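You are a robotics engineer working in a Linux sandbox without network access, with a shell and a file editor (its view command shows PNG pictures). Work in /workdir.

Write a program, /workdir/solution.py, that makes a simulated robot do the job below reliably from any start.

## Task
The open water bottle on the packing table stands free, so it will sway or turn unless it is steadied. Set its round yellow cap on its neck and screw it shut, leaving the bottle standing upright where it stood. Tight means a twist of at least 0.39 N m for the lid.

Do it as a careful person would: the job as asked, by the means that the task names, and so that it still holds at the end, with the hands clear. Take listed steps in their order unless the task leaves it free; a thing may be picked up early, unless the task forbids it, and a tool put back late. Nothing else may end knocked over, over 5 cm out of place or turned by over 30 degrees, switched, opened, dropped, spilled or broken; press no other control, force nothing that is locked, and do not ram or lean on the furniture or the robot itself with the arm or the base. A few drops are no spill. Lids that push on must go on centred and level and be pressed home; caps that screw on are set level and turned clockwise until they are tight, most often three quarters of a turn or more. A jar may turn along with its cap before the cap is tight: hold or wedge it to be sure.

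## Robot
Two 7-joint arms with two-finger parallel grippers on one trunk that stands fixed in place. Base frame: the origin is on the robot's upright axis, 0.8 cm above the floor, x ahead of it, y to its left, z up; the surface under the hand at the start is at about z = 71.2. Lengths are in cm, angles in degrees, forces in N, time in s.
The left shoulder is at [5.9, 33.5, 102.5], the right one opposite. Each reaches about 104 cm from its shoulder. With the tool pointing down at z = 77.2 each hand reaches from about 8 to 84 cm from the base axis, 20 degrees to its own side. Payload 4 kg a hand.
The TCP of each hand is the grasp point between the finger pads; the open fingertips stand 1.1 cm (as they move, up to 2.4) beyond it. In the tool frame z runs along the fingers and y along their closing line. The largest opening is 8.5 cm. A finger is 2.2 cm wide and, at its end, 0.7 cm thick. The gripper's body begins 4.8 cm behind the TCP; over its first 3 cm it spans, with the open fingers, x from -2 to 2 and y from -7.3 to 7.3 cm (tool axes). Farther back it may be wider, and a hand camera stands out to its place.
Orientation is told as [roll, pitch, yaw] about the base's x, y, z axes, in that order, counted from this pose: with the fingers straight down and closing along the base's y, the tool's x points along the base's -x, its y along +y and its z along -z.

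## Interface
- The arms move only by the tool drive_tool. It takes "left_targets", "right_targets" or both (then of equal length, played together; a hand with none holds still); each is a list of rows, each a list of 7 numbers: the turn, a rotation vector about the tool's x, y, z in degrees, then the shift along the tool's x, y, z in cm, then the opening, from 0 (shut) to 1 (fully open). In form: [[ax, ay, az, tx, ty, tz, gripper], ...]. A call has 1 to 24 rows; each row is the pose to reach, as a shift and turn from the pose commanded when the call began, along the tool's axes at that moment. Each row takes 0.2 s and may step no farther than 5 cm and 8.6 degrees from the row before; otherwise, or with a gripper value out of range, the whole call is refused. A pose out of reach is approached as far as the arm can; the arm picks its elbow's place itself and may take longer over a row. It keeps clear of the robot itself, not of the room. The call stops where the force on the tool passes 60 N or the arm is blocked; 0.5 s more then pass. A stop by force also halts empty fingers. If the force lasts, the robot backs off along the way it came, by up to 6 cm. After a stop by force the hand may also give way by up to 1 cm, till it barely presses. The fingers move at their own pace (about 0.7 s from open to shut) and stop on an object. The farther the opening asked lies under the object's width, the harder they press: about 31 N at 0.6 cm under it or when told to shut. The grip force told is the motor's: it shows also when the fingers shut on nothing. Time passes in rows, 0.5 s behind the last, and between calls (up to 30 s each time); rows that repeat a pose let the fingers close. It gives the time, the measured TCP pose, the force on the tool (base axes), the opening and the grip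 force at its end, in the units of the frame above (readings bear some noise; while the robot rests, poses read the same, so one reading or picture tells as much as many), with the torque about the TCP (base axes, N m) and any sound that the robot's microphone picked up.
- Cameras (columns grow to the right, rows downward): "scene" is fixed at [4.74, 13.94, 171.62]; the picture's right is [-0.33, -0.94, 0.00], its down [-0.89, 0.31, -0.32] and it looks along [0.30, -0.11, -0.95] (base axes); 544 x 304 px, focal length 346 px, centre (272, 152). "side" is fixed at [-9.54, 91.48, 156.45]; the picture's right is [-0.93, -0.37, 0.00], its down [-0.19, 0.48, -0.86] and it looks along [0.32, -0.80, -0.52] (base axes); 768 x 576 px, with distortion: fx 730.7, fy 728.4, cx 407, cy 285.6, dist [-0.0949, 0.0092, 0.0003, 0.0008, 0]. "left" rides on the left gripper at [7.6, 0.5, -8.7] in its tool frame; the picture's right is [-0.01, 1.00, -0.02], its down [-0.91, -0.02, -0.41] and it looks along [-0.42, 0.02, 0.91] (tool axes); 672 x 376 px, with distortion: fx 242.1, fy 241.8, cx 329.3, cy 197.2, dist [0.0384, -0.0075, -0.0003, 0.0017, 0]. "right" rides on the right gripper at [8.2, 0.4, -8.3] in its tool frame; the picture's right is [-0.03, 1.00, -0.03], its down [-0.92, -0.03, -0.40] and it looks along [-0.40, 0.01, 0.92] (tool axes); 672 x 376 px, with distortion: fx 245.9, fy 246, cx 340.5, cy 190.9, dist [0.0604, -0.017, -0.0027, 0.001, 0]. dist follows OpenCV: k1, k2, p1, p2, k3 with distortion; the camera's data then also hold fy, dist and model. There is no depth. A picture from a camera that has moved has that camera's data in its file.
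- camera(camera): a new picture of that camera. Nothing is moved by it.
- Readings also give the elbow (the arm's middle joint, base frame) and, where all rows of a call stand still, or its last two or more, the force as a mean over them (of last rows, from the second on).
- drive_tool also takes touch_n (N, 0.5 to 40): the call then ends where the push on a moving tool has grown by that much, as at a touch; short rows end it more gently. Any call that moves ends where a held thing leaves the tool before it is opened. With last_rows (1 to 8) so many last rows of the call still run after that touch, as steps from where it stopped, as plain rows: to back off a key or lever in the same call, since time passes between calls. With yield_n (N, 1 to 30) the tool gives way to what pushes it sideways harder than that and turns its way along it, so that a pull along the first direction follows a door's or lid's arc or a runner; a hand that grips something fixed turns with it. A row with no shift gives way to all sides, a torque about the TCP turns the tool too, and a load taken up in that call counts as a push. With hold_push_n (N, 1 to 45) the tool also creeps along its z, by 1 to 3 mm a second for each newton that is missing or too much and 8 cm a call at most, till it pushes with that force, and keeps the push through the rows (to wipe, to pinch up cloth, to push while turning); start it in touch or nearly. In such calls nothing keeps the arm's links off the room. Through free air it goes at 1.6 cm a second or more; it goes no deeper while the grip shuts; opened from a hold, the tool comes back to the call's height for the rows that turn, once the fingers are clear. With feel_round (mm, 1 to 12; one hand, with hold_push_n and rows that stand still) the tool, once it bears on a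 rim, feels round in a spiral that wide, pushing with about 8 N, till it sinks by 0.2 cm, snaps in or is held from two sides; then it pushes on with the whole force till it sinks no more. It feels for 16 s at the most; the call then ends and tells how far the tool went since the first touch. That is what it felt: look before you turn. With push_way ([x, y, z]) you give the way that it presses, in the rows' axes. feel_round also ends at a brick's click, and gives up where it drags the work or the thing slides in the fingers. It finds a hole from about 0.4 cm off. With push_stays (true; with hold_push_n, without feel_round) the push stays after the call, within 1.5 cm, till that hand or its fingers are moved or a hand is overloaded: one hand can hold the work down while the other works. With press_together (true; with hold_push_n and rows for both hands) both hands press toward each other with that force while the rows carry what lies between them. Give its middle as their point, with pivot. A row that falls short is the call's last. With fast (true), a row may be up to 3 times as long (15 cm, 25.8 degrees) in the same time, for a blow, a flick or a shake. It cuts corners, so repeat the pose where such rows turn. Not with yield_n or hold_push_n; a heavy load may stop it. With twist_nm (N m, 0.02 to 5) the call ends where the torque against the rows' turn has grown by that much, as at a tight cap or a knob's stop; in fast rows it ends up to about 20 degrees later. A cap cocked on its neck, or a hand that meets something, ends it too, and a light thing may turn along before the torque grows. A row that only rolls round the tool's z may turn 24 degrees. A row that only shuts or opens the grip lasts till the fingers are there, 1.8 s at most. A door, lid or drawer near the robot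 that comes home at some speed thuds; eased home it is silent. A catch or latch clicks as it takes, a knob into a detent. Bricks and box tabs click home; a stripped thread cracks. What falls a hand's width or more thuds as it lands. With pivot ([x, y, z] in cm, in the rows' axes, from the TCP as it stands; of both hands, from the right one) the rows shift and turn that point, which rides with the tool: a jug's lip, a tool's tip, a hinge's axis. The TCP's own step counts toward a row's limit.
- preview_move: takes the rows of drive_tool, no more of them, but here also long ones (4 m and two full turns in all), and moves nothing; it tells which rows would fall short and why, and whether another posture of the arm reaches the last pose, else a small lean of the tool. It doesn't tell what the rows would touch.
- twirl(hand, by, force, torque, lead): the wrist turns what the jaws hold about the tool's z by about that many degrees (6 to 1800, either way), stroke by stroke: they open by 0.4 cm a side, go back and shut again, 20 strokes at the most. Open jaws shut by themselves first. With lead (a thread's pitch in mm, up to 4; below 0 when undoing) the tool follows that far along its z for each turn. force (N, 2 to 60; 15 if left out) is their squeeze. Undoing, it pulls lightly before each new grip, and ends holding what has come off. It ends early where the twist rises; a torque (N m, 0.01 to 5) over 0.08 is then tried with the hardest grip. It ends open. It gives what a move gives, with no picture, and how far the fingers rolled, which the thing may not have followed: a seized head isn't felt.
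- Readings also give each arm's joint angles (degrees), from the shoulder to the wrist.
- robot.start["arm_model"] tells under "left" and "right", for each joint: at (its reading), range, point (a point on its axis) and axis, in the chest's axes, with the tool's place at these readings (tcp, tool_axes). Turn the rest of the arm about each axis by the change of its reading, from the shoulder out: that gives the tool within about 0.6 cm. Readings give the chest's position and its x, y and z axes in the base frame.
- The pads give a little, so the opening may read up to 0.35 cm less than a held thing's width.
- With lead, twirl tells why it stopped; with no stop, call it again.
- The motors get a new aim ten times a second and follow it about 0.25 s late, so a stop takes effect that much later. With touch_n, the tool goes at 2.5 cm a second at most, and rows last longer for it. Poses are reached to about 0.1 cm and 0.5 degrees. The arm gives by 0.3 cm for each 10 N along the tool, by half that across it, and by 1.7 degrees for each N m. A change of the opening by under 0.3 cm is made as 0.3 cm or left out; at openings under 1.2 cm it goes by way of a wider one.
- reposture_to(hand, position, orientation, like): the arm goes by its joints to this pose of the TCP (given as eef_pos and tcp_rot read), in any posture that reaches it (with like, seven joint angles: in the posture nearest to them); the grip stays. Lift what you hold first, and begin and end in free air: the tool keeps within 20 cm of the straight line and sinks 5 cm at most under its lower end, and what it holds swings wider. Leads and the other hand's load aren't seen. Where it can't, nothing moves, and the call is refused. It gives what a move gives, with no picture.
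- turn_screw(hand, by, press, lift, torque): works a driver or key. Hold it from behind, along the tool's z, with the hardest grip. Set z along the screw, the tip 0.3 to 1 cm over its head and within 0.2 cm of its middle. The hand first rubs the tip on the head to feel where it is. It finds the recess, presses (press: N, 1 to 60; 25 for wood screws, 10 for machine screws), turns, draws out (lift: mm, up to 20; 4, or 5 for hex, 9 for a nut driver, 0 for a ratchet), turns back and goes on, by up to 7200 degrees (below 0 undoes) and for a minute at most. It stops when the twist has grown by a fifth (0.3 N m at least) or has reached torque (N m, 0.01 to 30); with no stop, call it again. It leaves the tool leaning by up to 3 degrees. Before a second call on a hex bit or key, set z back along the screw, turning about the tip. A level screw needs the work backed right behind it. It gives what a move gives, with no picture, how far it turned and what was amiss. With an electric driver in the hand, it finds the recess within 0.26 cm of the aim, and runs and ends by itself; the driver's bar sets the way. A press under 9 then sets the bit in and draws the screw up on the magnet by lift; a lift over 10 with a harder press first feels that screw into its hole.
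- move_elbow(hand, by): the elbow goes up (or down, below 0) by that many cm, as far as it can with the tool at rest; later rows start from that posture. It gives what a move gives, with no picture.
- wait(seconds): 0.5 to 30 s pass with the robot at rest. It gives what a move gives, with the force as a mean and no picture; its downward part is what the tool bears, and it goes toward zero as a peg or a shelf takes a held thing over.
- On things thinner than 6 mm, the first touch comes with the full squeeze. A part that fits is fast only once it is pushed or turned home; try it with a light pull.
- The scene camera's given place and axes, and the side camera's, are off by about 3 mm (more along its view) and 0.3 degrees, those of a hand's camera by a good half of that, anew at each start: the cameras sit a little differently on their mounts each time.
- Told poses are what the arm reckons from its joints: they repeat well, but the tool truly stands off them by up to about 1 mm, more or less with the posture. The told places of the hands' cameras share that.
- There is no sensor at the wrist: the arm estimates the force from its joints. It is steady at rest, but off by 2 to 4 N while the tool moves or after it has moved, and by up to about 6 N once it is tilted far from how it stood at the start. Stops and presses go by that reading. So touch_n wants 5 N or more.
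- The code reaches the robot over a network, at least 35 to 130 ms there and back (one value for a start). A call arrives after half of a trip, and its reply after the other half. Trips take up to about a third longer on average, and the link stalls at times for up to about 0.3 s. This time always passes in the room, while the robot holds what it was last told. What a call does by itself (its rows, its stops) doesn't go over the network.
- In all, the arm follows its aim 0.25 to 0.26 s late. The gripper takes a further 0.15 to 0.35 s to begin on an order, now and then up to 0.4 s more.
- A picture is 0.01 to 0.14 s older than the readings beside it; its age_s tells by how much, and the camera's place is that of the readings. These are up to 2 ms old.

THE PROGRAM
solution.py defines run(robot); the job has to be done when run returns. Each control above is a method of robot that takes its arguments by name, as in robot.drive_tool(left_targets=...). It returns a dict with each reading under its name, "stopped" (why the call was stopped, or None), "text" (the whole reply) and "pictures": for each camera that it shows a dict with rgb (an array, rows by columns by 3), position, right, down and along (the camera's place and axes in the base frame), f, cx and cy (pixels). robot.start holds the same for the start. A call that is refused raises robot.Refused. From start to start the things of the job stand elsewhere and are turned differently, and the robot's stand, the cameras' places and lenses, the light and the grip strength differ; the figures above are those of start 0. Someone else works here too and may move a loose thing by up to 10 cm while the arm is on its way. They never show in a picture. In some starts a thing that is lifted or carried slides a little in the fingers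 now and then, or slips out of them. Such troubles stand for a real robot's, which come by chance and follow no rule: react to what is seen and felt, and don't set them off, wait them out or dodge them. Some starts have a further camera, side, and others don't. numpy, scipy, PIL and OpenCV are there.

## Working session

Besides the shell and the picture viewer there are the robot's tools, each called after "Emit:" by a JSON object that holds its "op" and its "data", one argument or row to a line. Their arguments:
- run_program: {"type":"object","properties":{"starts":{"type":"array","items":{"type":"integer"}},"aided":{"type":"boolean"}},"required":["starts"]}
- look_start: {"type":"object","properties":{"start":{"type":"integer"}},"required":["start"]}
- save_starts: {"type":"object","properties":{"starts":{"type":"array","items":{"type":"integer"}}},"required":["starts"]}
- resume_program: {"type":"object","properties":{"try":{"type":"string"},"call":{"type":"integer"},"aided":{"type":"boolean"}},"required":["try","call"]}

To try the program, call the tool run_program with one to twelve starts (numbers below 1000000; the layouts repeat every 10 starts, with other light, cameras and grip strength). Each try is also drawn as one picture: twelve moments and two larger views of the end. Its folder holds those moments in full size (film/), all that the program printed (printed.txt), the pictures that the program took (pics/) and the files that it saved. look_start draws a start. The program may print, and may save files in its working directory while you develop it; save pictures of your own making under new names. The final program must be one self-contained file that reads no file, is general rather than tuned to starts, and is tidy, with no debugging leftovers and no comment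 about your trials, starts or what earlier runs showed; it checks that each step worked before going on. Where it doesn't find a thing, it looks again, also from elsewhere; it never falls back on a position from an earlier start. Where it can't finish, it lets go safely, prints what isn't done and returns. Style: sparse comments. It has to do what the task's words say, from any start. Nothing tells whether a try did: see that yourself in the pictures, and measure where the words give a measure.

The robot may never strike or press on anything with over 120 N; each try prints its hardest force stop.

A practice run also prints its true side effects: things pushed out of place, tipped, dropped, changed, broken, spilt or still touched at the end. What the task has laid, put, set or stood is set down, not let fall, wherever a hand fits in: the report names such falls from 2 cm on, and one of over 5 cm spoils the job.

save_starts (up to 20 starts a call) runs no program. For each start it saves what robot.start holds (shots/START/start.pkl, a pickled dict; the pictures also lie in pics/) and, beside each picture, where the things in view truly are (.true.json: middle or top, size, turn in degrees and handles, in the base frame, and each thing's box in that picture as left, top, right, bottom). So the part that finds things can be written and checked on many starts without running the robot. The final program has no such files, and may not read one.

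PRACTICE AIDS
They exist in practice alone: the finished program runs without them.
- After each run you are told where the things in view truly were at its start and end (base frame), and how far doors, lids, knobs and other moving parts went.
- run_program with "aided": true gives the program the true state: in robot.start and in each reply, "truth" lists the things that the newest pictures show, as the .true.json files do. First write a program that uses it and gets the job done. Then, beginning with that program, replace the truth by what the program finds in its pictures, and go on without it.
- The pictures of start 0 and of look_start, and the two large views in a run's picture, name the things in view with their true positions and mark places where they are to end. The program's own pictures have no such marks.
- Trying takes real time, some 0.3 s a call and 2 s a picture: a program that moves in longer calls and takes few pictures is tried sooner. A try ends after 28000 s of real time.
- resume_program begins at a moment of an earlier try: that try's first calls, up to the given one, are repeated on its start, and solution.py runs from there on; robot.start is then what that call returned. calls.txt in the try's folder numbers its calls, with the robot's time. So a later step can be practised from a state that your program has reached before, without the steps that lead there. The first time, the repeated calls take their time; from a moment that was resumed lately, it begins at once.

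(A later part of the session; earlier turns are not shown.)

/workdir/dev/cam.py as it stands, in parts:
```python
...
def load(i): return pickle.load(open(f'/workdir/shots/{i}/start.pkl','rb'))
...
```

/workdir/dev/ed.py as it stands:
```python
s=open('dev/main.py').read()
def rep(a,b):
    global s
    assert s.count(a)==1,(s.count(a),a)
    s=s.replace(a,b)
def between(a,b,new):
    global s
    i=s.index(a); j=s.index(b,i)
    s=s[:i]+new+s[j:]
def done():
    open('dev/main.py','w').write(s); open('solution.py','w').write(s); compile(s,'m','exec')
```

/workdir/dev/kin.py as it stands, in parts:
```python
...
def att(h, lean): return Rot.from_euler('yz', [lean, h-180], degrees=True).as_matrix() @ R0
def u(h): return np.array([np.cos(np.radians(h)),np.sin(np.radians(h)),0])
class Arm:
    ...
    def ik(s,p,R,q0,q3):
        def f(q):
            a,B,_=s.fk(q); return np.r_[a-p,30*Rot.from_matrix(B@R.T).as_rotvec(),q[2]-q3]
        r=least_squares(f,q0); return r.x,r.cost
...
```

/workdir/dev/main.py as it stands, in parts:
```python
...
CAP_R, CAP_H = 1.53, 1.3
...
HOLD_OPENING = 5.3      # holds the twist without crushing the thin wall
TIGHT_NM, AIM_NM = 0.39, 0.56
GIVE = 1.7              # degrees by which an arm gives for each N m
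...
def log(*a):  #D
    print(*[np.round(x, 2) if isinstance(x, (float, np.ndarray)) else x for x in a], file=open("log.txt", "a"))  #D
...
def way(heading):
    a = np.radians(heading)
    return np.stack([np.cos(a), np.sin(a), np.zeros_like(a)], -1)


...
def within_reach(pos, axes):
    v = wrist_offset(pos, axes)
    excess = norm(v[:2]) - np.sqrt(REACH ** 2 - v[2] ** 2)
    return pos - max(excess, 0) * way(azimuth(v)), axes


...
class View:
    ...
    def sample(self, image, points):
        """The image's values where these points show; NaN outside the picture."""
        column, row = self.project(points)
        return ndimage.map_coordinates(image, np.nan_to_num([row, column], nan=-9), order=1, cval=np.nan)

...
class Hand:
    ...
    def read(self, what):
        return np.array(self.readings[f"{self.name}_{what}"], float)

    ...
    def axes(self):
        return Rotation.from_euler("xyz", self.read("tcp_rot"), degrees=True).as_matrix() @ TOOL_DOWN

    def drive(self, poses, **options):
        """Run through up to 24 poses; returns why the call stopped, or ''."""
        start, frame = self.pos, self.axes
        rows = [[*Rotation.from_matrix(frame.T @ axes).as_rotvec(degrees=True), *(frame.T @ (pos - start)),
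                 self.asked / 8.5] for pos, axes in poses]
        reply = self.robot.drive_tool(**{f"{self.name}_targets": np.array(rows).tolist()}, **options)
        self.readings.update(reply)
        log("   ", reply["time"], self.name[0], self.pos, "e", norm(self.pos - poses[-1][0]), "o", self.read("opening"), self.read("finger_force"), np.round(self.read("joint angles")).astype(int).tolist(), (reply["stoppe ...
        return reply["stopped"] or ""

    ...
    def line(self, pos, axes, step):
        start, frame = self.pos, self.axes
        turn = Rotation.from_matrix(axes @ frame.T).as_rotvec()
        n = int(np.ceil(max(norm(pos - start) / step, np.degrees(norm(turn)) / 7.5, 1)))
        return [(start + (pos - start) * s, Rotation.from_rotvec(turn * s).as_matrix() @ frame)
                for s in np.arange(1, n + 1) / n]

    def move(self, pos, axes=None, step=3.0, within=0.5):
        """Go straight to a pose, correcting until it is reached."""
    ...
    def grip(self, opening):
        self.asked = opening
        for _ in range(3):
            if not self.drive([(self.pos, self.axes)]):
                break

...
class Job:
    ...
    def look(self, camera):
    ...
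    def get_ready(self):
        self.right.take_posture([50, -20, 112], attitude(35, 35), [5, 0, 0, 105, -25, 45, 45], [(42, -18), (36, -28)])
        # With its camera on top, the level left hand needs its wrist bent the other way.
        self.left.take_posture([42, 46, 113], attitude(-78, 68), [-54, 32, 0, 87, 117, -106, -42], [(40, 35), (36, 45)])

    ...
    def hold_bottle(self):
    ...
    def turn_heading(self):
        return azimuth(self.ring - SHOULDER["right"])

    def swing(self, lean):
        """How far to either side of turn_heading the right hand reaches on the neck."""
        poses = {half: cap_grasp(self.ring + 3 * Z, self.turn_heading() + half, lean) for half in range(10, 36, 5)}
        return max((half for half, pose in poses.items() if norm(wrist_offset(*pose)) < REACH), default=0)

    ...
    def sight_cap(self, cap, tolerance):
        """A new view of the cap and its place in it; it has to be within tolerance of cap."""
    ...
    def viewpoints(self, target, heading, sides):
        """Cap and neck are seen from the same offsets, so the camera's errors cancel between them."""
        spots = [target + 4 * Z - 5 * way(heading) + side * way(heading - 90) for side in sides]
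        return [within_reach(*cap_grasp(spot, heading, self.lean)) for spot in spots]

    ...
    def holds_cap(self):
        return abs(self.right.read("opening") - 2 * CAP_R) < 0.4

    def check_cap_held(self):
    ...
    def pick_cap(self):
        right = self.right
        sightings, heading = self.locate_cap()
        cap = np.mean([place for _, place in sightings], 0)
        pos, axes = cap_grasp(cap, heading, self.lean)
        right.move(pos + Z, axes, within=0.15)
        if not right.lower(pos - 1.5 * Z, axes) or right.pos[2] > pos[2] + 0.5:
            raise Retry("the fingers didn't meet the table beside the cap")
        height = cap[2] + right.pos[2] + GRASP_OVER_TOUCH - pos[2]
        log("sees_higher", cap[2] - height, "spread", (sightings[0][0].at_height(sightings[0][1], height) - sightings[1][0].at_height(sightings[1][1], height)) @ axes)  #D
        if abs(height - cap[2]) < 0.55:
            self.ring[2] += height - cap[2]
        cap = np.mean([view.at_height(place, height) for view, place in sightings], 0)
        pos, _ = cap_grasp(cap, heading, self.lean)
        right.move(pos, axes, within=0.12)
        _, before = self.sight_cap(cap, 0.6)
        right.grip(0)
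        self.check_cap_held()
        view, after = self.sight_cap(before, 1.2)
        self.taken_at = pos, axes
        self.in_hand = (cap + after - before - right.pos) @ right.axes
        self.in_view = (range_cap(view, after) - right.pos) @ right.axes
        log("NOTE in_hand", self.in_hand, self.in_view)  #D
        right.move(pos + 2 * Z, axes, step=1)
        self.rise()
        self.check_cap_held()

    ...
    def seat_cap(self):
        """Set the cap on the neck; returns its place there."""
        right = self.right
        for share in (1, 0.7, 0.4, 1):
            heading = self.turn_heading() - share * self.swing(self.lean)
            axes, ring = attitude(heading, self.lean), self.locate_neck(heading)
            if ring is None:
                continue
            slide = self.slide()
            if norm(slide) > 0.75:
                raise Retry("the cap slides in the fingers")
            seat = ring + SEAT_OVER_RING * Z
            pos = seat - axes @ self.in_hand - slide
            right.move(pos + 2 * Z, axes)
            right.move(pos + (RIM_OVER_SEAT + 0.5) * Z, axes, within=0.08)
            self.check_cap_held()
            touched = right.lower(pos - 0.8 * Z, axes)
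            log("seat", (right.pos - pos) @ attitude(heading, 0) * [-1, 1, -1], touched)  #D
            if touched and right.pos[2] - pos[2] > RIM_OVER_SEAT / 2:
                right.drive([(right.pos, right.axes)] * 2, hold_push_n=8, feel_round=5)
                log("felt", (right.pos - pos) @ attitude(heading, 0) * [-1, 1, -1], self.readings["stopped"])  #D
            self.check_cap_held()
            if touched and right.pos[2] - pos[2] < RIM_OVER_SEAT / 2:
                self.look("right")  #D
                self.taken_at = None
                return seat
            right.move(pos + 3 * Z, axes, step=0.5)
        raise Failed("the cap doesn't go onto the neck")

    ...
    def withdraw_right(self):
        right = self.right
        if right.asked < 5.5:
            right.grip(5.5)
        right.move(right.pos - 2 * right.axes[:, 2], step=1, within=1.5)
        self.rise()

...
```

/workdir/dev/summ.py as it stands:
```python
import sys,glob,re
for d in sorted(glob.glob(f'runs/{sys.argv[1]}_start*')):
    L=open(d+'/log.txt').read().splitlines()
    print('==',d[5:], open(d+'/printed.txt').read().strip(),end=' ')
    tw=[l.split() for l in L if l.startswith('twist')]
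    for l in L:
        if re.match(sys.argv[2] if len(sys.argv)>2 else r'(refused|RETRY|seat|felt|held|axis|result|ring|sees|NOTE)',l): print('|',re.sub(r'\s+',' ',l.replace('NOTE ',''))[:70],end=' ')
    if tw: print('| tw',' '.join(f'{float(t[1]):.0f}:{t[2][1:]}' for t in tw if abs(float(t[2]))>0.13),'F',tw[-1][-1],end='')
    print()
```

```bash
cd /workdir && for s in 104 107; do echo == $s; grep -A12 'RETRY' runs/040_start$s/log.txt | grep -v '^   ' | head -5 | cut -c1-200; done; ls runs/040_start109 runs/040_start109/film | tr '\n' ' '; sed -n 36,46p runs/040_start109/calls.txt | cut -c1-420
```

```text
== 104
RETRY the cap isn't in the fingers
pic 18 left look_all [([50.3, 17.3, 82.4], 14.0, 0)]
pic 19 right look_all [([50.3, 17.3, 82.4], 14.0, 0)]
pic 20 scene look_all [([50.3, 17.3, 82.4], 14.0, 0)]
find_cap [ 38.8  -13.2   72.41] 1.9502962
== 107
RETRY the cap isn't in the fingers
pic 20 left look_all [([72.2, 8.0, 83.2], -120.0, 0), ([92.9, -7.0, 73.1], 97.0, 0)]
pic 21 right look_all [([72.2, 8.0, 83.2], -120.0, 0), ([92.9, -7.0, 73.1], 97.0, 0)]
pic 22 scene look_all [([72.2, 8.0, 83.2], -120.0, 0), ([92.9, -7.0, 73.1], 97.0, 0)]
pic 23 side look_all [([72.2, 8.0, 83.2], -120.0, 0), ([92.9, -7.0, 73.1], 97.0, 0)]
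runs/040_start109: calls.txt film film.png log.txt p01_left_hold_bottle.pkl p02_left_look_all.pkl p03_right_look_all.pkl p04_scene_look_all.pkl p05_left_find_bottle.pkl p06_left_approach_bottle.pkl p07_left_approach_bottle.pkl p08_left_approach_bottle.pkl p09_left_look_all.pkl p10_right_look_all.pkl p11_scene_look_all.pkl p12_right_sight_cap.pkl p13_right_sight_cap.pkl p14_right_sight_cap.pkl p15_right_sight_cap.pkl p16_right_sight_cap.pkl p17_right_sight_cap.pkl p18_left_look_all.pkl p19_right_look_all.pkl p20_scene_look_all.pkl pics printed.txt solution.py  runs/040_start109/film: 00_0s.png 01_7s.png 02_22s.png 03_24s.png 04_30s.png 05_36s.png 06_45s.png 07_52s.png 08_58s.png 09_62s.png 10_68s.png 11_68s.png 36 52.8 s drive_tool
37 52.8 s camera
38 54.5 s drive_tool
39 54.6 s camera
40 55.8 s drive_tool
41 58.0 s drive_tool
42 58.8 s drive_tool
43 60.3 s drive_tool
44 61.5 s drive_tool
45 62.2 s drive_tool
46 62.3 s camera
```

View /workdir/runs/040_start109/film.png

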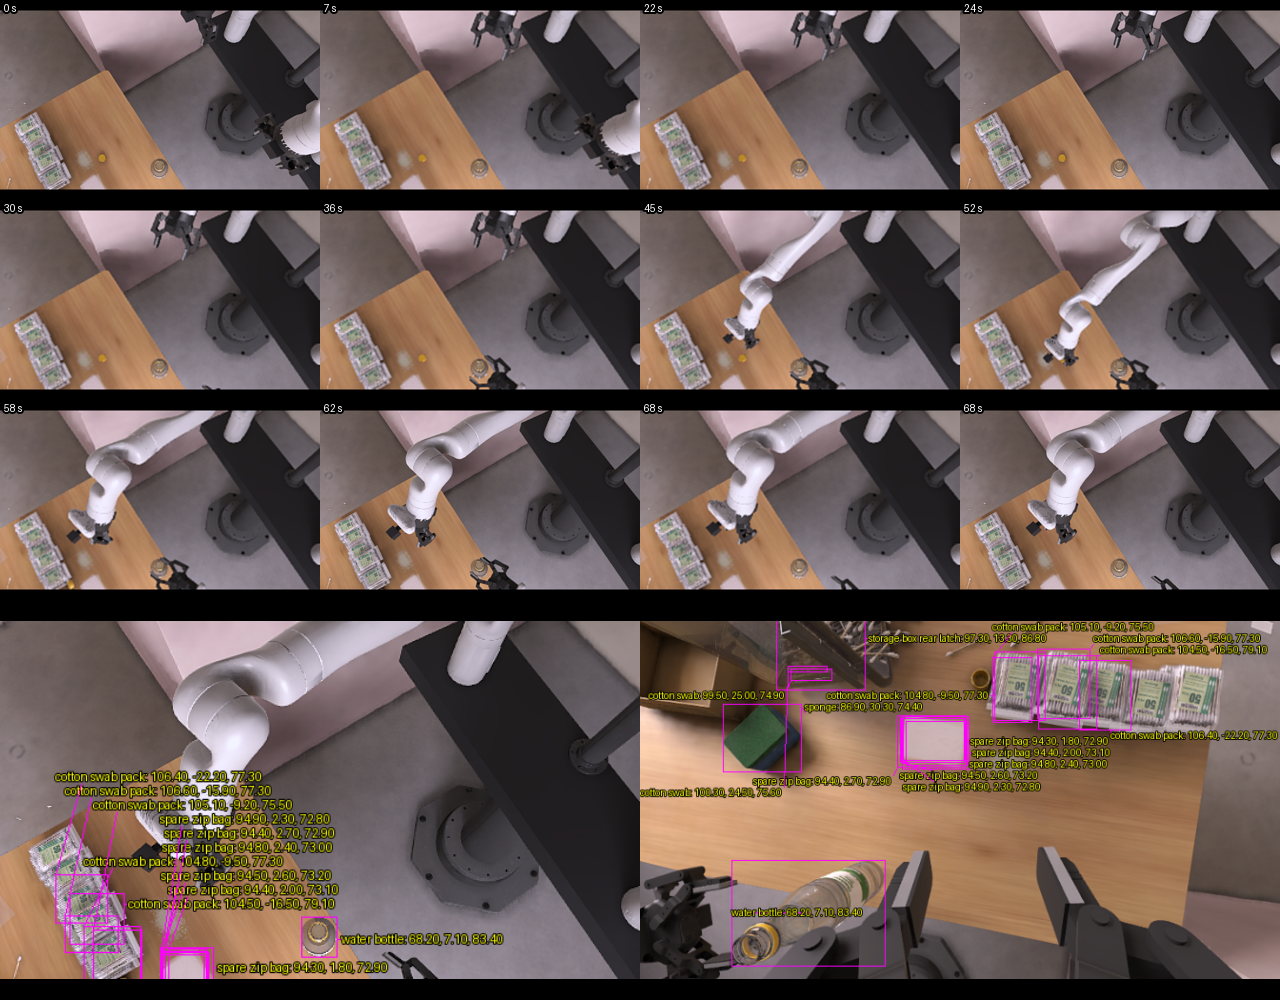

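```bash
cd /workdir && cp dev/main.py dev/main_v2.py && python - <<'E'
import sys; sys.path.insert(0,'dev')
from ed import *
rep("""        _, before = self.sight_cap(cap, 0.6)
        right.grip(0)
""","""        _, before = self.sight_cap(cap, 0.6)
        right.grip(CARRY_OPENING)
""")
rep("TIGHT_NM, AIM_NM =","CARRY_OPENING = 2.9     # fingers that go on closing would flick a slipping cap away\nTIGHT_NM, AIM_NM =")
rep('(reply["stopped"] or "")[:70])  #D','(reply["stopped"] or "")[:70], reply.get("sound", ""))  #D')
done()
E
python - <<'E'
import pickle
r=pickle.load(open('/workdir/runs/040_start109/p19_right_look_all.pkl','rb'))
print(r.keys()); print(r['text'][:600])
E
```

```text
dict_keys(['stopped', 'text', 'taken', 'truth', 'pictures'])
taken
```

Emit:
{"op": "run_program", "data": {
  "starts": [102,104,107,109],
  "aided": true
}}

```text
start 102: the program ran to its end; ended at 130 s after 108 calls; force stops 0; side effects: none; picture: runs/041_start102/film.png
truly, at the start (base frame, cm): water bottle middle [38.2, 30.0, 82.8], turned -159.0 degrees; lid middle [40.9, -9.2, 72.8], turned 51.0 degrees; storage box rear latch middle [61.4, 12.2, 86.1], turned to 92.0 degrees (shut 0.0, open 120.0); spare zip bag middle [56.5, 1.4, 72.3]; spare zip bag middle [56.6, 1.6, 72.4]; spare zip bag middle [56.9, 2.2, 72.5]; spare zip bag middle [57.0, 1.9, 72.4]; spare zip bag middle [56.8, 2.3, 72.3]; spare zip bag middle [57.1, 1.8, 72.2]; cotton swab pack middle [63.0, -11.3, 76.7], turned 85.0 degrees; cotton swab pack middle [63.4, -18.3, 78.5], turned 84.0 degrees; cotton swab pack middle [63.4, -11.1, 74.9], turned 85.0 degrees; cotton swab pack middle [65.6, -18.1, 76.7], turned 85.0 degrees; cotton swab pack middle [65.3, -10.2, 73.1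], turned 85.0 degrees; cotton swab pack middle [66.2, -17.6, 74.9], turned 86.0 degrees; cotton swab pack middle [64.3, -24.3, 76.7], turned 87.0 degrees
truly, at the end (base frame, cm): water bottle middle [38.2, 29.9, 82.8], turned -159.0 degrees; lid middle [38.2, 29.9, 93.2], turned 147.0 degrees; sponge middle [52.3, 31.5, 73.8]; storage box rear latch middle [61.4, 12.2, 86.1], turned to 92.0 degrees (shut 0.0, open 120.0); card packing tray middle [64.7, 45.1, 75.2], turned 87.0 degrees; cotton swab middle [65.6, 23.4, 74.2], turned 101.0 degrees; cotton swab middle [66.3, 22.7, 75.0], turned 103.0 degrees; cotton swab middle [68.0, 22.4, 77.2], turned 112.0 degrees; cotton swab middle [66.6, 22.8, 73.9], turned 83.0 degrees; cotton swab middle [68.2, 21.2, 76.3], turned -78.0 degrees; cotton swab middle [69.0, 20.8, 76.9], turned 87.0 degrees; cotton swab middle [67.8, 23.0, 74.5], turned 105.0 degrees; cotton swab middle [67.6, 25.9, 73.5], turned 162.0 degrees; cotton swab middle [68.9, 20.2, 76.3], turned 110.0 degrees; cotton swab middle [68.3, 20.6, 75.4], turned 113.0 degrees; cotton swab middle [67.8, 23.2, 73.9], turned -103.0 degrees
truly, parts that move: storage box rear latch turns from 0 (shut) to 120 (open) degrees: 92 at the start, 92 to 92 on the way, 92 at the end

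start 104: the program ran to its end; ended at 153 s after 107 calls; force stops 0; side effects: none; picture: runs/041_start104/film.png
truly, at the start (base frame, cm): water bottle middle [50.1, 17.3, 82.4], turned 15.0 degrees; storage box rear latch middle [62.8, 10.7, 85.7], turned to 92.0 degrees (shut 0.0, open 120.0); sponge middle [57.4, 26.4, 73.4]; lid middle [38.9, -13.3, 72.4], turned 33.0 degrees; cotton swab pack middle [64.2, -13.1, 76.3], turned 89.0 degrees; cotton swab pack middle [64.3, -19.9, 78.1], turned 83.0 degrees; cotton swab middle [69.5, 20.8, 76.8], turned 111.0 degrees; cotton swab middle [67.8, 21.2, 74.6], turned 102.0 degrees; cotton swab middle [69.7, 19.6, 75.9], turned -79.0 degrees; spare zip bag middle [57.7, 0.0, 71.9]; spare zip bag middle [57.8, 0.1, 72.0]; cotton swab middle [70.5, 19.2, 76.5], turned 86.0 degrees; cotton swab middle [67.1, 21.8, 73.8], turned 100.0 degrees; spare zip bag middle [58.1, 0.7, 72.1]; spare zip bag middle [58.2, 0.5, 72.0]; cotton swab pack middle [64.5, -12.7, 74.5], turned 89.0 degrees
truly, at the end (base frame, cm): water bottle middle [50.3, 17.3, 82.4], turned 12.0 degrees; lid middle [50.3, 17.3, 92.8], turned 113.0 degrees; sponge middle [57.4, 26.4, 73.4]; storage box rear latch middle [62.8, 10.7, 85.7], turned to 92.0 degrees (shut 0.0, open 120.0); cotton swab middle [67.1, 21.8, 73.8], turned 100.0 degrees; cotton swab middle [67.8, 21.2, 74.6], turned 102.0 degrees; cotton swab middle [68.1, 21.2, 73.5], turned 83.0 degrees; cotton swab middle [69.5, 20.8, 76.8], turned 111.0 degrees; cotton swab middle [69.2, 24.3, 73.1], turned 161.0 degrees; cotton swab middle [69.3, 21.4, 74.1], turned 104.0 degrees; cotton swab middle [69.2, 22.2, 72.7], turned 85.0 degrees; cotton swab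 middle [69.3, 21.6, 73.5], turned -104.0 degrees; cotton swab middle [69.7, 19.6, 75.9], turned -79.0 degrees; cotton swab middle [69.8, 19.0, 75.0], turned 112.0 degrees; cotton swab middle [70.5, 19.2, 76.5], turned 86.0 degrees; cotton swab middle [70.8, 23.0, 74.3], turned -162.0 degrees
truly, parts that move: storage box rear latch turns from 0 (shut) to 120 (open) degrees: 92 at the start, 92 to 92 on the way, 92 at the end

start 107: the program ran to its end; ended at 147 s after 120 calls; force stops 0; side effects: none; picture: runs/041_start107/film.png
truly, at the start (base frame, cm): water bottle middle [72.1, 8.0, 83.1], turned -121.0 degrees
truly, at the end (base frame, cm): water bottle middle [72.2, 8.0, 83.1], turned -127.0 degrees; lid middle [72.2, 8.0, 93.5], turned -177.0 degrees; sponge middle [81.5, 31.1, 74.1]; storage box rear latch middle [91.9, 16.4, 86.5], turned to 92.0 degrees (shut 0.0, open 120.0); spare zip bag middle [88.8, 5.8, 72.9]; spare zip bag middle [88.7, 5.9, 72.6]; spare zip bag middle [88.5, 5.0, 72.6]; spare zip bag middle [88.6, 5.2, 72.8]; spare zip bag middle [89.0, 5.6, 72.7]; spare zip bag middle [89.1, 5.5, 72.5]; cotton swab middle [94.5, 28.1, 74.6], turned 109.0 degrees; cotton swab middle [95.3, 27.5, 75.3], turned 111.0 degrees; cotton swab middle [95.7, 27.6, 74.3], turned 91.0 degrees; cotton swab middle [97.1, 27.4, 77.5], turned 119.0 degrees; cotton swab middle [97.4, 26.3, 76.6], turned -71.0 degrees; cotton swab middle [97.6, 25.6, 75.7], turned 121.0 degrees
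truly, parts that move: storage box rear latch turns from 0 (shut) to 120 (open) degrees: 92 at the start, 92 to 92 on the way, 92 at the end

start 109: the program ran to its end; ended at 229 s after 134 calls; force stops 0; side effects: none; picture: runs/041_start109/film.png
truly, at the start (base frame, cm): water bottle middle [68.2, 7.2, 83.4], turned 65.0 degrees
truly, at the end (base frame, cm): water bottle middle [68.3, 7.2, 83.4], turned 69.0 degrees; lid middle [88.3, -7.6, 73.4], turned 146.0 degrees; sponge middle [86.9, 30.3, 74.4]; storage box rear latch middle [97.3, 13.3, 86.8], turned to 92.0 degrees (shut 0.0, open 120.0); cotton swab pack middle [104.5, -16.5, 79.1], turned 94.0 degrees; spare zip bag middle [94.3, 1.8, 72.9]; spare zip bag middle [94.4, 2.0, 73.1]; spare zip bag middle [94.5, 2.6, 73.2]; cotton swab pack middle [104.8, -9.5, 77.3], turned 94.0 degrees; spare zip bag middle [94.8, 2.4, 73.0]; spare zip bag middle [94.4, 2.7, 72.9]; spare zip bag middle [94.9, 2.3, 72.8]; cotton swab pack middle [105.1, -9.2, 75.5], turned 94.0 degrees; cotton swab pack middle [106.6, -15.9, 77.3], turned 95.0 degrees; cotton swab pack middle [107.2, -15.3, 75.5], turned 96.0 degrees; cotton swab pack middle [106.4, -22.2, 77.3], turned 97.0 degrees
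truly, parts that move: storage box rear latch turns from 0 (shut) to 120 (open) degrees: 92 at the start, 92 to 92 on the way, 92 at the end
Not done: the cap isn't screwed tight, because the cap doesn't go onto the neck.
```

```bash
cd /workdir && python dev/summ.py 041 '(RETRY|seat|felt|held|NOTE in_hand)' | cut -c1-520; for s in 102 104 107 109; do echo == $s; grep -A5 -m1 'NOTE in_hand' runs/041_start$s/log.txt | cut -c1-130 | grep '^   '; grep -A14 RETRY runs/041_start$s/log.txt | grep -E 'pic.*right|find_cap' | head -2; done
```

```text
== 041_start102  | in_hand [-0.1 -0.22 2.01] [-0.05 -0.17 2.01] | held [-0.06 -0.06 0.02] | seat [-0.02 -0.06 0.04] True | tw 250:.24 253:.29 256:.41 259:.47 262:.59 265:.59 F 14.0
== 041_start104  | in_hand [ 0. -0.02 1.86] [-0.04 0. 2.15] | held [-0.11 0.06 -0.05] | seat [-0.1 -0.01 0.64] True | felt [-0.25 -0.54 -0.37] None | tw 250:.29 253:.35 256:.41 259:.47 262:.59 265:.65 F 13.9
== 041_start107  | in_hand [-0.44 -0.15 2.04] [-0.35 -0.22 1.98] | held [-0.04 0.04 -0. ] | seat [0.03 0.05 0.04] True | tw 250:.24 253:.29 256:.35 259:.47 262:.53 265:.59 268:.47 271:.41 F 17.9
== 041_start109 Not done: the cap isn't screwed tight, because the cap doesn't go onto the neck. | in_hand [-0.46 -0.01 2.01] [-0.42 0.01 2.09] | RETRY the cap isn't where it was | in_hand [-0.58 -0.11 2.11] [-0.42 0. 1.87] | held [-0.05 0.03 0.02] | seat [-0.04 0.01 0.62] True | felt [-0.75 -0.52 0.61] None | held [-0.08 -0.03 -0.15] | seat [ 0.02 -0.05 0.68] True | felt [-1.2 0.13 0.59] None | held [-0.18 -0.1 -0.21] | seat [-0.02 -0.05 0.64] True | felt [-0.53 -0.43 0.58] None | held [-0.16 -0.02 0.08] | seat [ 
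== 102
    48.6 r [40.72 -9.25 76.86] e 0.04 o 3.15 16.6 [34, 36, -1, 122, 3, 12, -2]  
    50.9 r [40.78 -9.42 99.22] e 0.18 o 3.13 15.1 [31, 12, -4, 104, 1, 54, 0]  
    53.9 r [35.73 24.08 98.27] e 0.19 o 3.13 15.1 [64, 43, -4, 54, 9, 74, -40]  
    55.1 r [31.75 31.21 98.21] e 0.12 o 3.13 16.1 [70, 53, -3, 35, 9, 84, -44]  
== 104
    54.5 r [ 39.   -13.23  76.39] e 0.1 o 3.13 19.3 [26, 37, -6, 120, 9, 22, -7]  
    56.7 r [ 38.94 -13.24  98.69] e 0.1 o 3.13 18.8 [21, 13, -12, 103, 3, 62, -1]  
    59.3 r [46.4 12.4 97.7] e 0.16 o 3.13 19.3 [46, 43, -7, 55, 6, 80, -38]  
    60.7 r [44.36 20.14 97.61] e 0.07 o 3.13 18.8 [53, 53, -6, 36, 6, 90, -43]  
== 107
    53.8 r [81.77 -9.75 77.37] e 0.08 o 3.12 18.2 [17, 67, 0, 47, -1, 44, 0]  
    56.0 r [81.12 -9.9  99.43] e 0.17 o 3.12 18.6 [17, 58, 0, 26, 0, 74, 0]  
    58.0 r [67.52  3.37 98.73] e 0.12 o 3.12 18.6 [38, 46, 8, 53, 5, 62, -28]  
    59.2 r [66.35 11.39 98.71] e 0.1 o 3.12 18.6 [44, 53, 8, 38, 5, 71, -34]  
== 109
    59.6 r [86.55 -8.31 77.66] e 0.09 o 3.12 16.7 [16, 74, -2, 32, 2, 48, 0]  
    61.8 r [83.61 -9.14 96.91] e 2.98 o 2.8 0.1 [16, 59, -2, 29, 2, 65, 0] stopped in row 8 (right hand): the held thing left the 
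    62.5 r [83.03 -9.44 99.72] e 0.15 o 2.8 0.0 [16, 58, -2, 27, 2, 69, 0]  
    65.0 r [62.64  3.52 99.01] e 0.12 o 2.8 0.2 [46, 39, 12, 67, 11, 55, -45]  
pic 22 right look_all [([68.2, 7.1, 83.5], 66.0, 0), ([88.3, -7.6, 73.4], 153.0, 180)]
find_cap [88.4  -7.8  73.48] 2.023448
```

```bash
cd /workdir && cat dev/sheet.py; ls runs/041_start109/*.pkl | sed -n 12,31p | xargs -n1 basename | tr '\n' ' '; python dev/sheet.py runs/041_start109 dev/s.png 2 13 25 16 28; python - <<'E'
import pickle,glob
r=pickle.load(open(sorted(glob.glob('/workdir/shots/*/start.pkl'))[0],'rb'))
m=r['arm_model']['right']
print(m if not isinstance(m,dict) else {k:(v if k!='joints' else [(j['at'],j['range']) for j in v]) for k,v in m.items()})
E
cat dev/kin.py | head -60
```

```text
import sys, glob, pickle, cv2, numpy as np
d, out, cols = sys.argv[1], sys.argv[2], int(sys.argv[3])
ims=[]
for n in sys.argv[4:]:
    f=glob.glob(f'{d}/p{int(n):02d}_*.pkl')[0]
    r=pickle.load(open(f,'rb')); p=list(r['pictures'].values())[0]
    im=cv2.resize(p['rgb'][:,:,::-1],(672,376)).copy(); cv2.putText(im,f.split('/')[-1][:-4],(5,15),0,0.5,(0,0,255),1); ims.append(im)
while len(ims)%cols: ims.append(np.zeros_like(ims[0]))
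cv2.imwrite(out,np.vstack([np.hstack(ims[i:i+cols]) for i in range(0,len(ims),cols)]))
p12_right_sight_cap.pkl p13_right_sight_cap.pkl p14_right_sight_cap.pkl p15_right_sight_cap.pkl p16_right_sight_cap.pkl p17_right_sight_cap.pkl p18_right_locate_neck.pkl p19_right_locate_neck.pkl p20_right_sight_cap.pkl p21_left_look_all.pkl p22_right_look_all.pkl p23_scene_look_all.pkl p24_right_sight_cap.pkl p25_right_sight_cap.pkl p26_right_sight_cap.pkl p27_right_sight_cap.pkl p28_right_sight_cap.pkl p29_right_sight_cap.pkl p30_right_locate_neck.pkl p31_right_locate_neck.pkl {'at': [19.39, 21.77, -20.03, 67.06, 7.26, 92.28, 142.17], 'range': [[-175.0, 175.0], [-126.0, 126.0], [-175.0, 175.0], [2.0, 145.0], [-175.0, 175.0], [-117.0, 117.0], [-175.0, 175.0]], 'point': [[6.0, -33.0, -12.84], [6.18, -33.51, 0.0], [13.75, -31.52, 19.54], [20.72, -28.43, 39.16], [36.79, -15.17, 40.09], [45.14, -8.67, 40.53], [45.14, -8.63, 23.78]], 'axis': [[0.0, 0.0, 1.0], [-0.332, 0.9433, 0.0], [-0.3499, -0.1232, -0.9287], [-0.612, 0.7806, 0.1271], [-0.7895, -0.6123, -0.0411], [-0.6129, 0.7902, 0.0009], [-0.0005, -0.0015, 1.0]], 'slides': [False, False, False, False, False, False, False], 'tcp': [45.14, -8.61, 9.58], 'tool_axes': [[-1.0, 0.0005, -0.0005], [0.0005, 1.0, 0.0015], [0.0005, 0.0015, -1.0]]}
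import numpy as np, pickle
from scipy.spatial.transform import Rotation as Rot
from scipy.optimize import least_squares
R0 = np.diag([-1., 1, -1]); Z=np.array([0,0,1.])
def att(h, lean): return Rot.from_euler('yz', [lean, h-180], degrees=True).as_matrix() @ R0
def u(h): return np.array([np.cos(np.radians(h)),np.sin(np.radians(h)),0])
class Arm:
    def __init__(s, st, h):
        m=st['arm_model'][h]; s.at=np.array(m['at']); s.rng=np.array(m['range']); c=np.array(st['chest position'])
        s.P=np.array(m['point'])+c; s.A=np.array(m['axis']); s.tcp=np.array(m['tcp'])+c; s.T=np.array(m['tool_axes']).T
    def fk(s,q):
        Rs=Rot.from_rotvec(s.A*np.radians(q-s.at)[:,None]).as_matrix()
        R=np.eye(3); t=np.zeros(3)
        for i in range(7):
            if i==3: e=R@s.P[3]+t
            t=t+R@(s.P[i]-Rs[i]@s.P[i]); R=R@Rs[i]
        return R@s.tcp+t, R@s.T, e
    def ik(s,p,R,q0,q3):
        def f(q):
            a,B,_=s.fk(q); return np.r_[a-p,30*Rot.from_matrix(B@R.T).as_rotvec(),q[2]-q3]
        r=least_squares(f,q0); return r.x,r.cost
if __name__=='__main__':
    st=pickle.load(open('shots/0/start.pkl','rb')); A=Arm(st,'left')
    Bs=[(26.2,12.2),(34.2,18.3),(38.2,30),(53.8,15.4),(50.1,17.3),(74.5,14.9),(37.2,-4),(72.1,8),(47.7,5.2),(68.2,7.2)]
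    for i,B in enumerate(Bs):
        az=np.degrees(np.arctan2(B[1]-33.3,B[0]-6)); print('layout',i,B,'az',round(az),'dist',round(np.hypot(B[1]-33.3,B[0]-6)))
        for dphi in (0,-15,-30,-45):
            out=''
            for back in (14,0):
              for q3 in (0,-25):
                q,c=A.ik(np.array([*B,83.])-back*u(az+dphi),att(az+dphi,90),np.array([-40,80,q3,110,-60,70,160.]),q3)
                out+=f" | {np.round(q).astype(int).tolist()} e{A.fk(q)[2][2]:.0f}{'!' if c>.01 else ''}"
            print('  ',round(az+dphi),out)
```

View /workdir/dev/s.png

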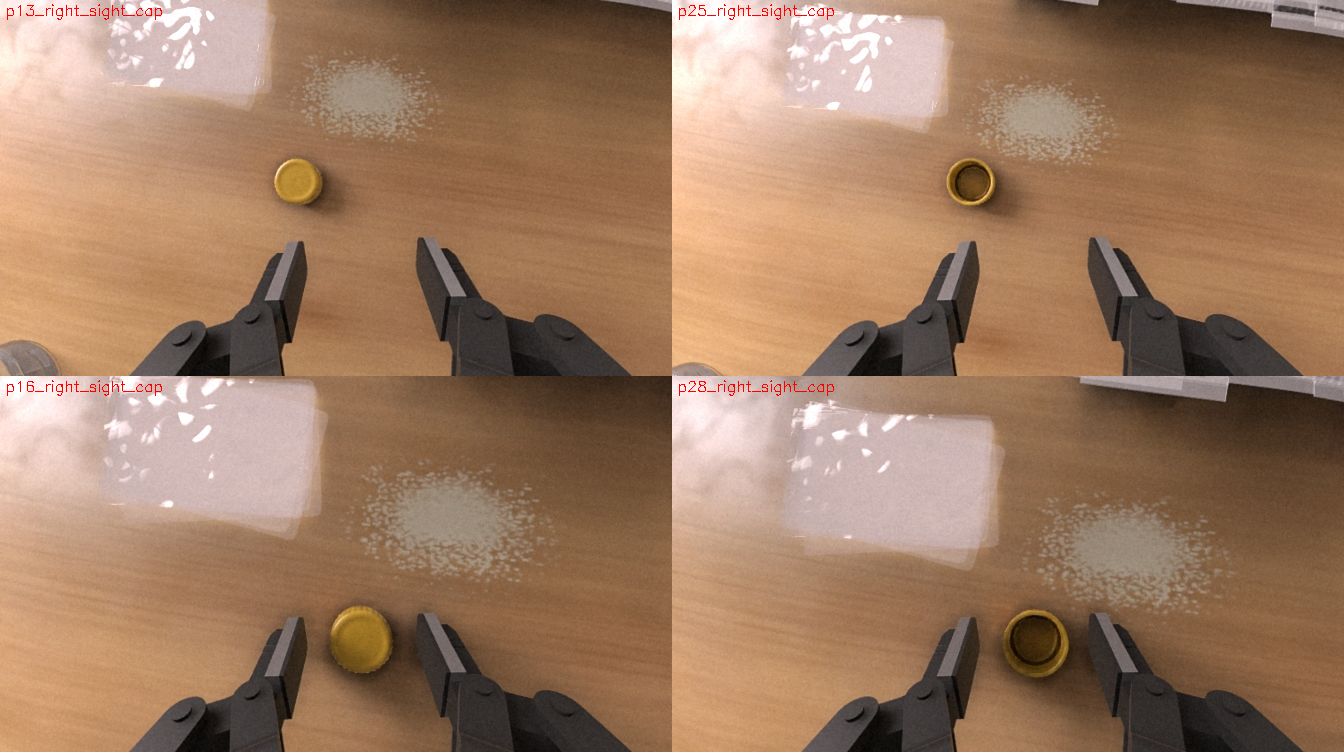

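```bash
cd /workdir && cat > dev/t12.py <<'E'
import sys; sys.path.insert(0,'dev')
from kin import *
st=pickle.load(open('shots/0/start.pkl','rb')); A=Arm(st,'right')
Bs=[(26.2,12.2),(34.2,18.3),(38.2,30),(53.8,15.4),(74.5,14.9),(84.5,14.9),(37.2,-4),(72.1,8),(47.7,5.2)]
for B in Bs:
    az=np.degrees(np.arctan2(B[1]+33.5,B[0]-6)); print(B,'az',round(az),'dist',round(np.hypot(B[1]+33.5,B[0]-6)))
    for d in (15,30,45):
        out=''
        for q3 in (0,-20):
            q=np.array([az,40,0,70,0,70,0.])
            for lean in range(20,91,10):
                q,c=A.ik(np.array([*B,95.])-2*u(az+d),att(az+d,lean),q,q3)
            out+=f" | {np.round(q).astype(int).tolist()} {'!' if c>.01 else ''}"
        print('  ',d,out, np.round(np.array(B)-33*u(az+d)[:2]))
E
python dev/t12.py
cat > dev/t13.py <<'E'
import sys,glob,pickle,re; sys.path.insert(0,'dev')
from main import *
def ratio(view,cap):
    top=cap+Z*CAP_H/2; out=way(np.arange(0.,360,15))
    inner=view.sample(view.warm,top+out*np.linspace(0.2,1.0,9)[:,None,None])
    rim=view.sample(view.warm,top+out*np.linspace(1.2,1.45,4)[:,None,None]).max(0)
    return np.percentile(inner,25)/np.median(rim)
res=[]
for d in sorted(glob.glob('runs/0[34][0-9]_start*')):
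    try: L=open(d+'/log.txt').read().splitlines()
    except: continue
    for i,l in enumerate(L):
        if l.startswith('sees_higher'):
            k=[j for j in range(i,len(L)) if L[j].startswith('pic')][0]
            if not L[k+1].startswith('sight'): continue
            n=int(L[k].split()[1]); cap=np.array(L[k+1].split('[')[1].split(']')[0].split(),float)
            v=View(pickle.load(open(glob.glob(f'{d}/p{n:02d}_*')[0],'rb'))['pictures']['right'])
            res.append((round(float(ratio(v,cap)),2),d[5:],n))
res.sort(); print(len(res),res[:8],res[-3:])
E
python dev/t13.py
```

```text
(26.2, 12.2) az 66 dist 50
   15  | [40, 65, 0, 151, -133, 116, 205]  | [24, 68, -20, 150, -133, 102, 219]  [ 21. -20.]
   30  | [27, 57, 0, 139, -111, 96, 195]  | [12, 60, -20, 138, -111, 79, 201]  [ 30. -21.]
   45  | [24, 55, 0, 124, -93, 90, 179]  | [9, 58, -20, 123, -89, 73, 179]  [ 38. -19.]
(34.2, 18.3) az 61 dist 59
   15  | [43, 57, 0, 136, -146, 101, 187]  | [28, 60, -20, 136, -144, 91, 202]  [ 26. -14.]
   30  | [32, 55, 0, 125, -121, 90, 180]  | [17, 58, -20, 125, -118, 76, 189]  [ 35. -15.]
   45  | [28, 57, 0, 110, -101, 87, 167]  | [14, 59, -20, 110, -94, 72, 169]  [ 44. -13.]
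(38.2, 30) az 63 dist 71
   15  | [50, 56, 0, 115, -152, 82, 176]  | [36, 59, -20, 114, -149, 74, 190]  [31. -2.]
   30  | [41, 58, 0, 104, -127, 79, 166]  | [28, 60, -20, 104, -121, 66, 175]  [40. -3.]
   45  | [37, 62, 0, 88, -106, 81, 151]  | [25, 65, -20, 87, -96, 67, 154]  [48. -1.]
(53.8, 15.4) az 46 dist 68
   15  | [32, 56, 0, 120, -151, 86, 178]  | [17, 58, -20, 119, -148, 78, 192]  [ 38. -13.]
   30  | [22, 57, 0, 109, -126, 82, 169]  | [9, 60, -20, 108, -121, 68, 178]  [ 46. -17.]
   45  | [18, 61, 0, 93, -105, 83, 155]  | [5, 63, -20, 93, -96, 68, 158]  [ 54. -18.]
(74.5, 14.9) az 35 dist 84
   15  | [25, 134, 0, -89, -34, 50, 23]  | [37, 134, -20, -89, -32, 56, 36]  [ 53. -10.]
   30  | [18, 66, 0, 77, -126, 65, 150]  | [29, 128, -20, -77, -53, 67, 51]  [ 61. -15.]
   45  | [14, 73, 0, 56, -105, 72, 131]  | [22, 119, -20, -56, -65, 78, 65]  [ 69. -18.]
(84.5, 14.9) az 32 dist 92
   15  | [23, 125, 0, -68, -39, 39, 32]  | [33, 125, -20, -68, -36, 46, 45]  [62. -9.]
   30  | [17, 74, 0, 53, -121, 56, 137]  | [24, 118, -20, -53, -56, 58, 63]  [ 69. -14.]
   45  | [13, 90, 0, 13, -97, 65, 105]  | [15, 102, -20, -14, -70, 67, 89]  [ 77. -17.]
(37.2, -4) az 43 dist 43
   15  | [3, 79, 0, 161, -109, 120, 235]  | [-11, 82, -20, 161, -118, 102, 244]  [ 20. -32.]
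   30  | [-7, 61, 0, 147, -98, 95, 208]  | [-22, 65, -20, 147, -102, 76, 212]  [ 28. -36.]
   45  | [-8, 56, 0, 132, -84, 89, 188]  | [-23, 59, -20, 132, -82, 72, 186]  [ 36. -37.]
(72.1, 8) az 32 dist 78
   15  | [21, 59, 0, 101, -152, 72, 171]  | [8, 61, -20, 101, -149, 64, 185]  [ 50. -16.]
   30  | [13, 62, 0, 90, -127, 72, 158]  | [1, 64, -20, 89, -120, 60, 166]  [ 57. -21.]
   45  | [8, 67, 0, 72, -106, 76, 141]  | [-1, 69, -20, 71, -93, 64, 143]  [ 65. -24.]
(47.7, 5.2) az 43 dist 57
   15  | [23, 58, 0, 140, -144, 104, 190]  | [7, 61, -20, 139, -142, 93, 205]  [ 30. -23.]
   30  | [12, 55, 0, 128, -119, 92, 183]  | [-3, 58, -20, 128, -117, 77, 191]  [ 38. -26.]
   45  | [7, 56, 0, 113, -99, 88, 170]  | [-7, 59, -20, 113, -93, 72, 171]  [ 46. -28.]
41 [(0.48, '041_start109', 28), (0.84, '040_start106', 18), (0.86, '039_start62', 16), (0.86, '040_start109', 16), (0.87, '032_start42', 15), (0.88, '032_start36', 17), (0.88, '040_start107', 28), (0.9, '039_start63', 18)] [(0.98, '032_start25', 17), (0.99, '032_start49', 17), (0.99, '039_start68', 31)]
```

```bash
cd /workdir && python - <<'E'
import sys; sys.path.insert(0,'dev')
from ed import *
rep("""        return abs(self.right.read("opening") - 2 * CAP_R) < 0.4
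""","""        return CARRY_OPENING + 0.1 < self.right.read("opening") < 2 * CAP_R + 0.4
""")
rep("""                right.drive([(right.pos, right.axes)] * 2, hold_push_n=8, feel_round=5)
""","""                self.look("right")  #D
                right.drive([(right.pos, right.axes)] * 2, hold_push_n=8, feel_round=5, push_way=(-right.axes[2]).tolist())
""")
done()
E
cat > dev/e9.py <<'E'


def run(robot):
    job = Job(robot)
    job.get_ready(); job.hold_bottle()
    right = job.right
    rng = np.random.default_rng(int(job.ring[2] * 1000))
    rise = job.rise
    for i in range(6):
        try:
            job.rise = lambda: None
            job.pick_cap()
            job.rise = rise
            a = right.pos; A = right.axes
            b = a.copy(); b[2] = job.ring[2] + 7; b = within_reach(b, A)[0]
            heading = job.turn_heading() - job.swing(job.lean)
            c, C = job.viewpoints(job.ring, heading, job.sides)[0]
            s = rng.uniform(0.4, 1.8)
            if s < 1:
                poses = right.line(b, A, 3)
            else:
                right.move(b, A); poses = right.line(c, C, 3); s -= 1
            start, frame = right.pos, right.axes
            k = max(int(s * len(poses)) - 1, 0)
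            rows = [[*Rotation.from_matrix(frame.T @ axes).as_rotvec(degrees=True), *(frame.T @ (pos - start)),
                     (2.9 if j < k else 4.5) / 8.5] for j, (pos, axes) in enumerate(poses)]
            job.readings.update(robot.drive_tool(right_targets=np.array(rows).tolist()))
            right.asked = 4.5
            job.readings.update(robot.wait(seconds=3))
            job.withdraw_right()
            seen = None
            for cam in ("right", "scene"):
                t = robot.camera(camera=cam).get("truth") or []; t = t["things"] if isinstance(t, dict) else t
                seen = seen or [(o["centre"], o.get("tilt")) for o in t if o["name"] == "lid"]
            log("DROP", i, poses[min(k + 1, len(poses) - 1)][0].round(0), "lean", job.lean, seen)
        except Retry as e:
            log("DROP retry", e); job.rise = rise; job.withdraw_right()
        except Failed as e:
            log("DROP failed", e); return
E
cat dev/main.py dev/e9.py > solution.py
```

```text
(no output)
```

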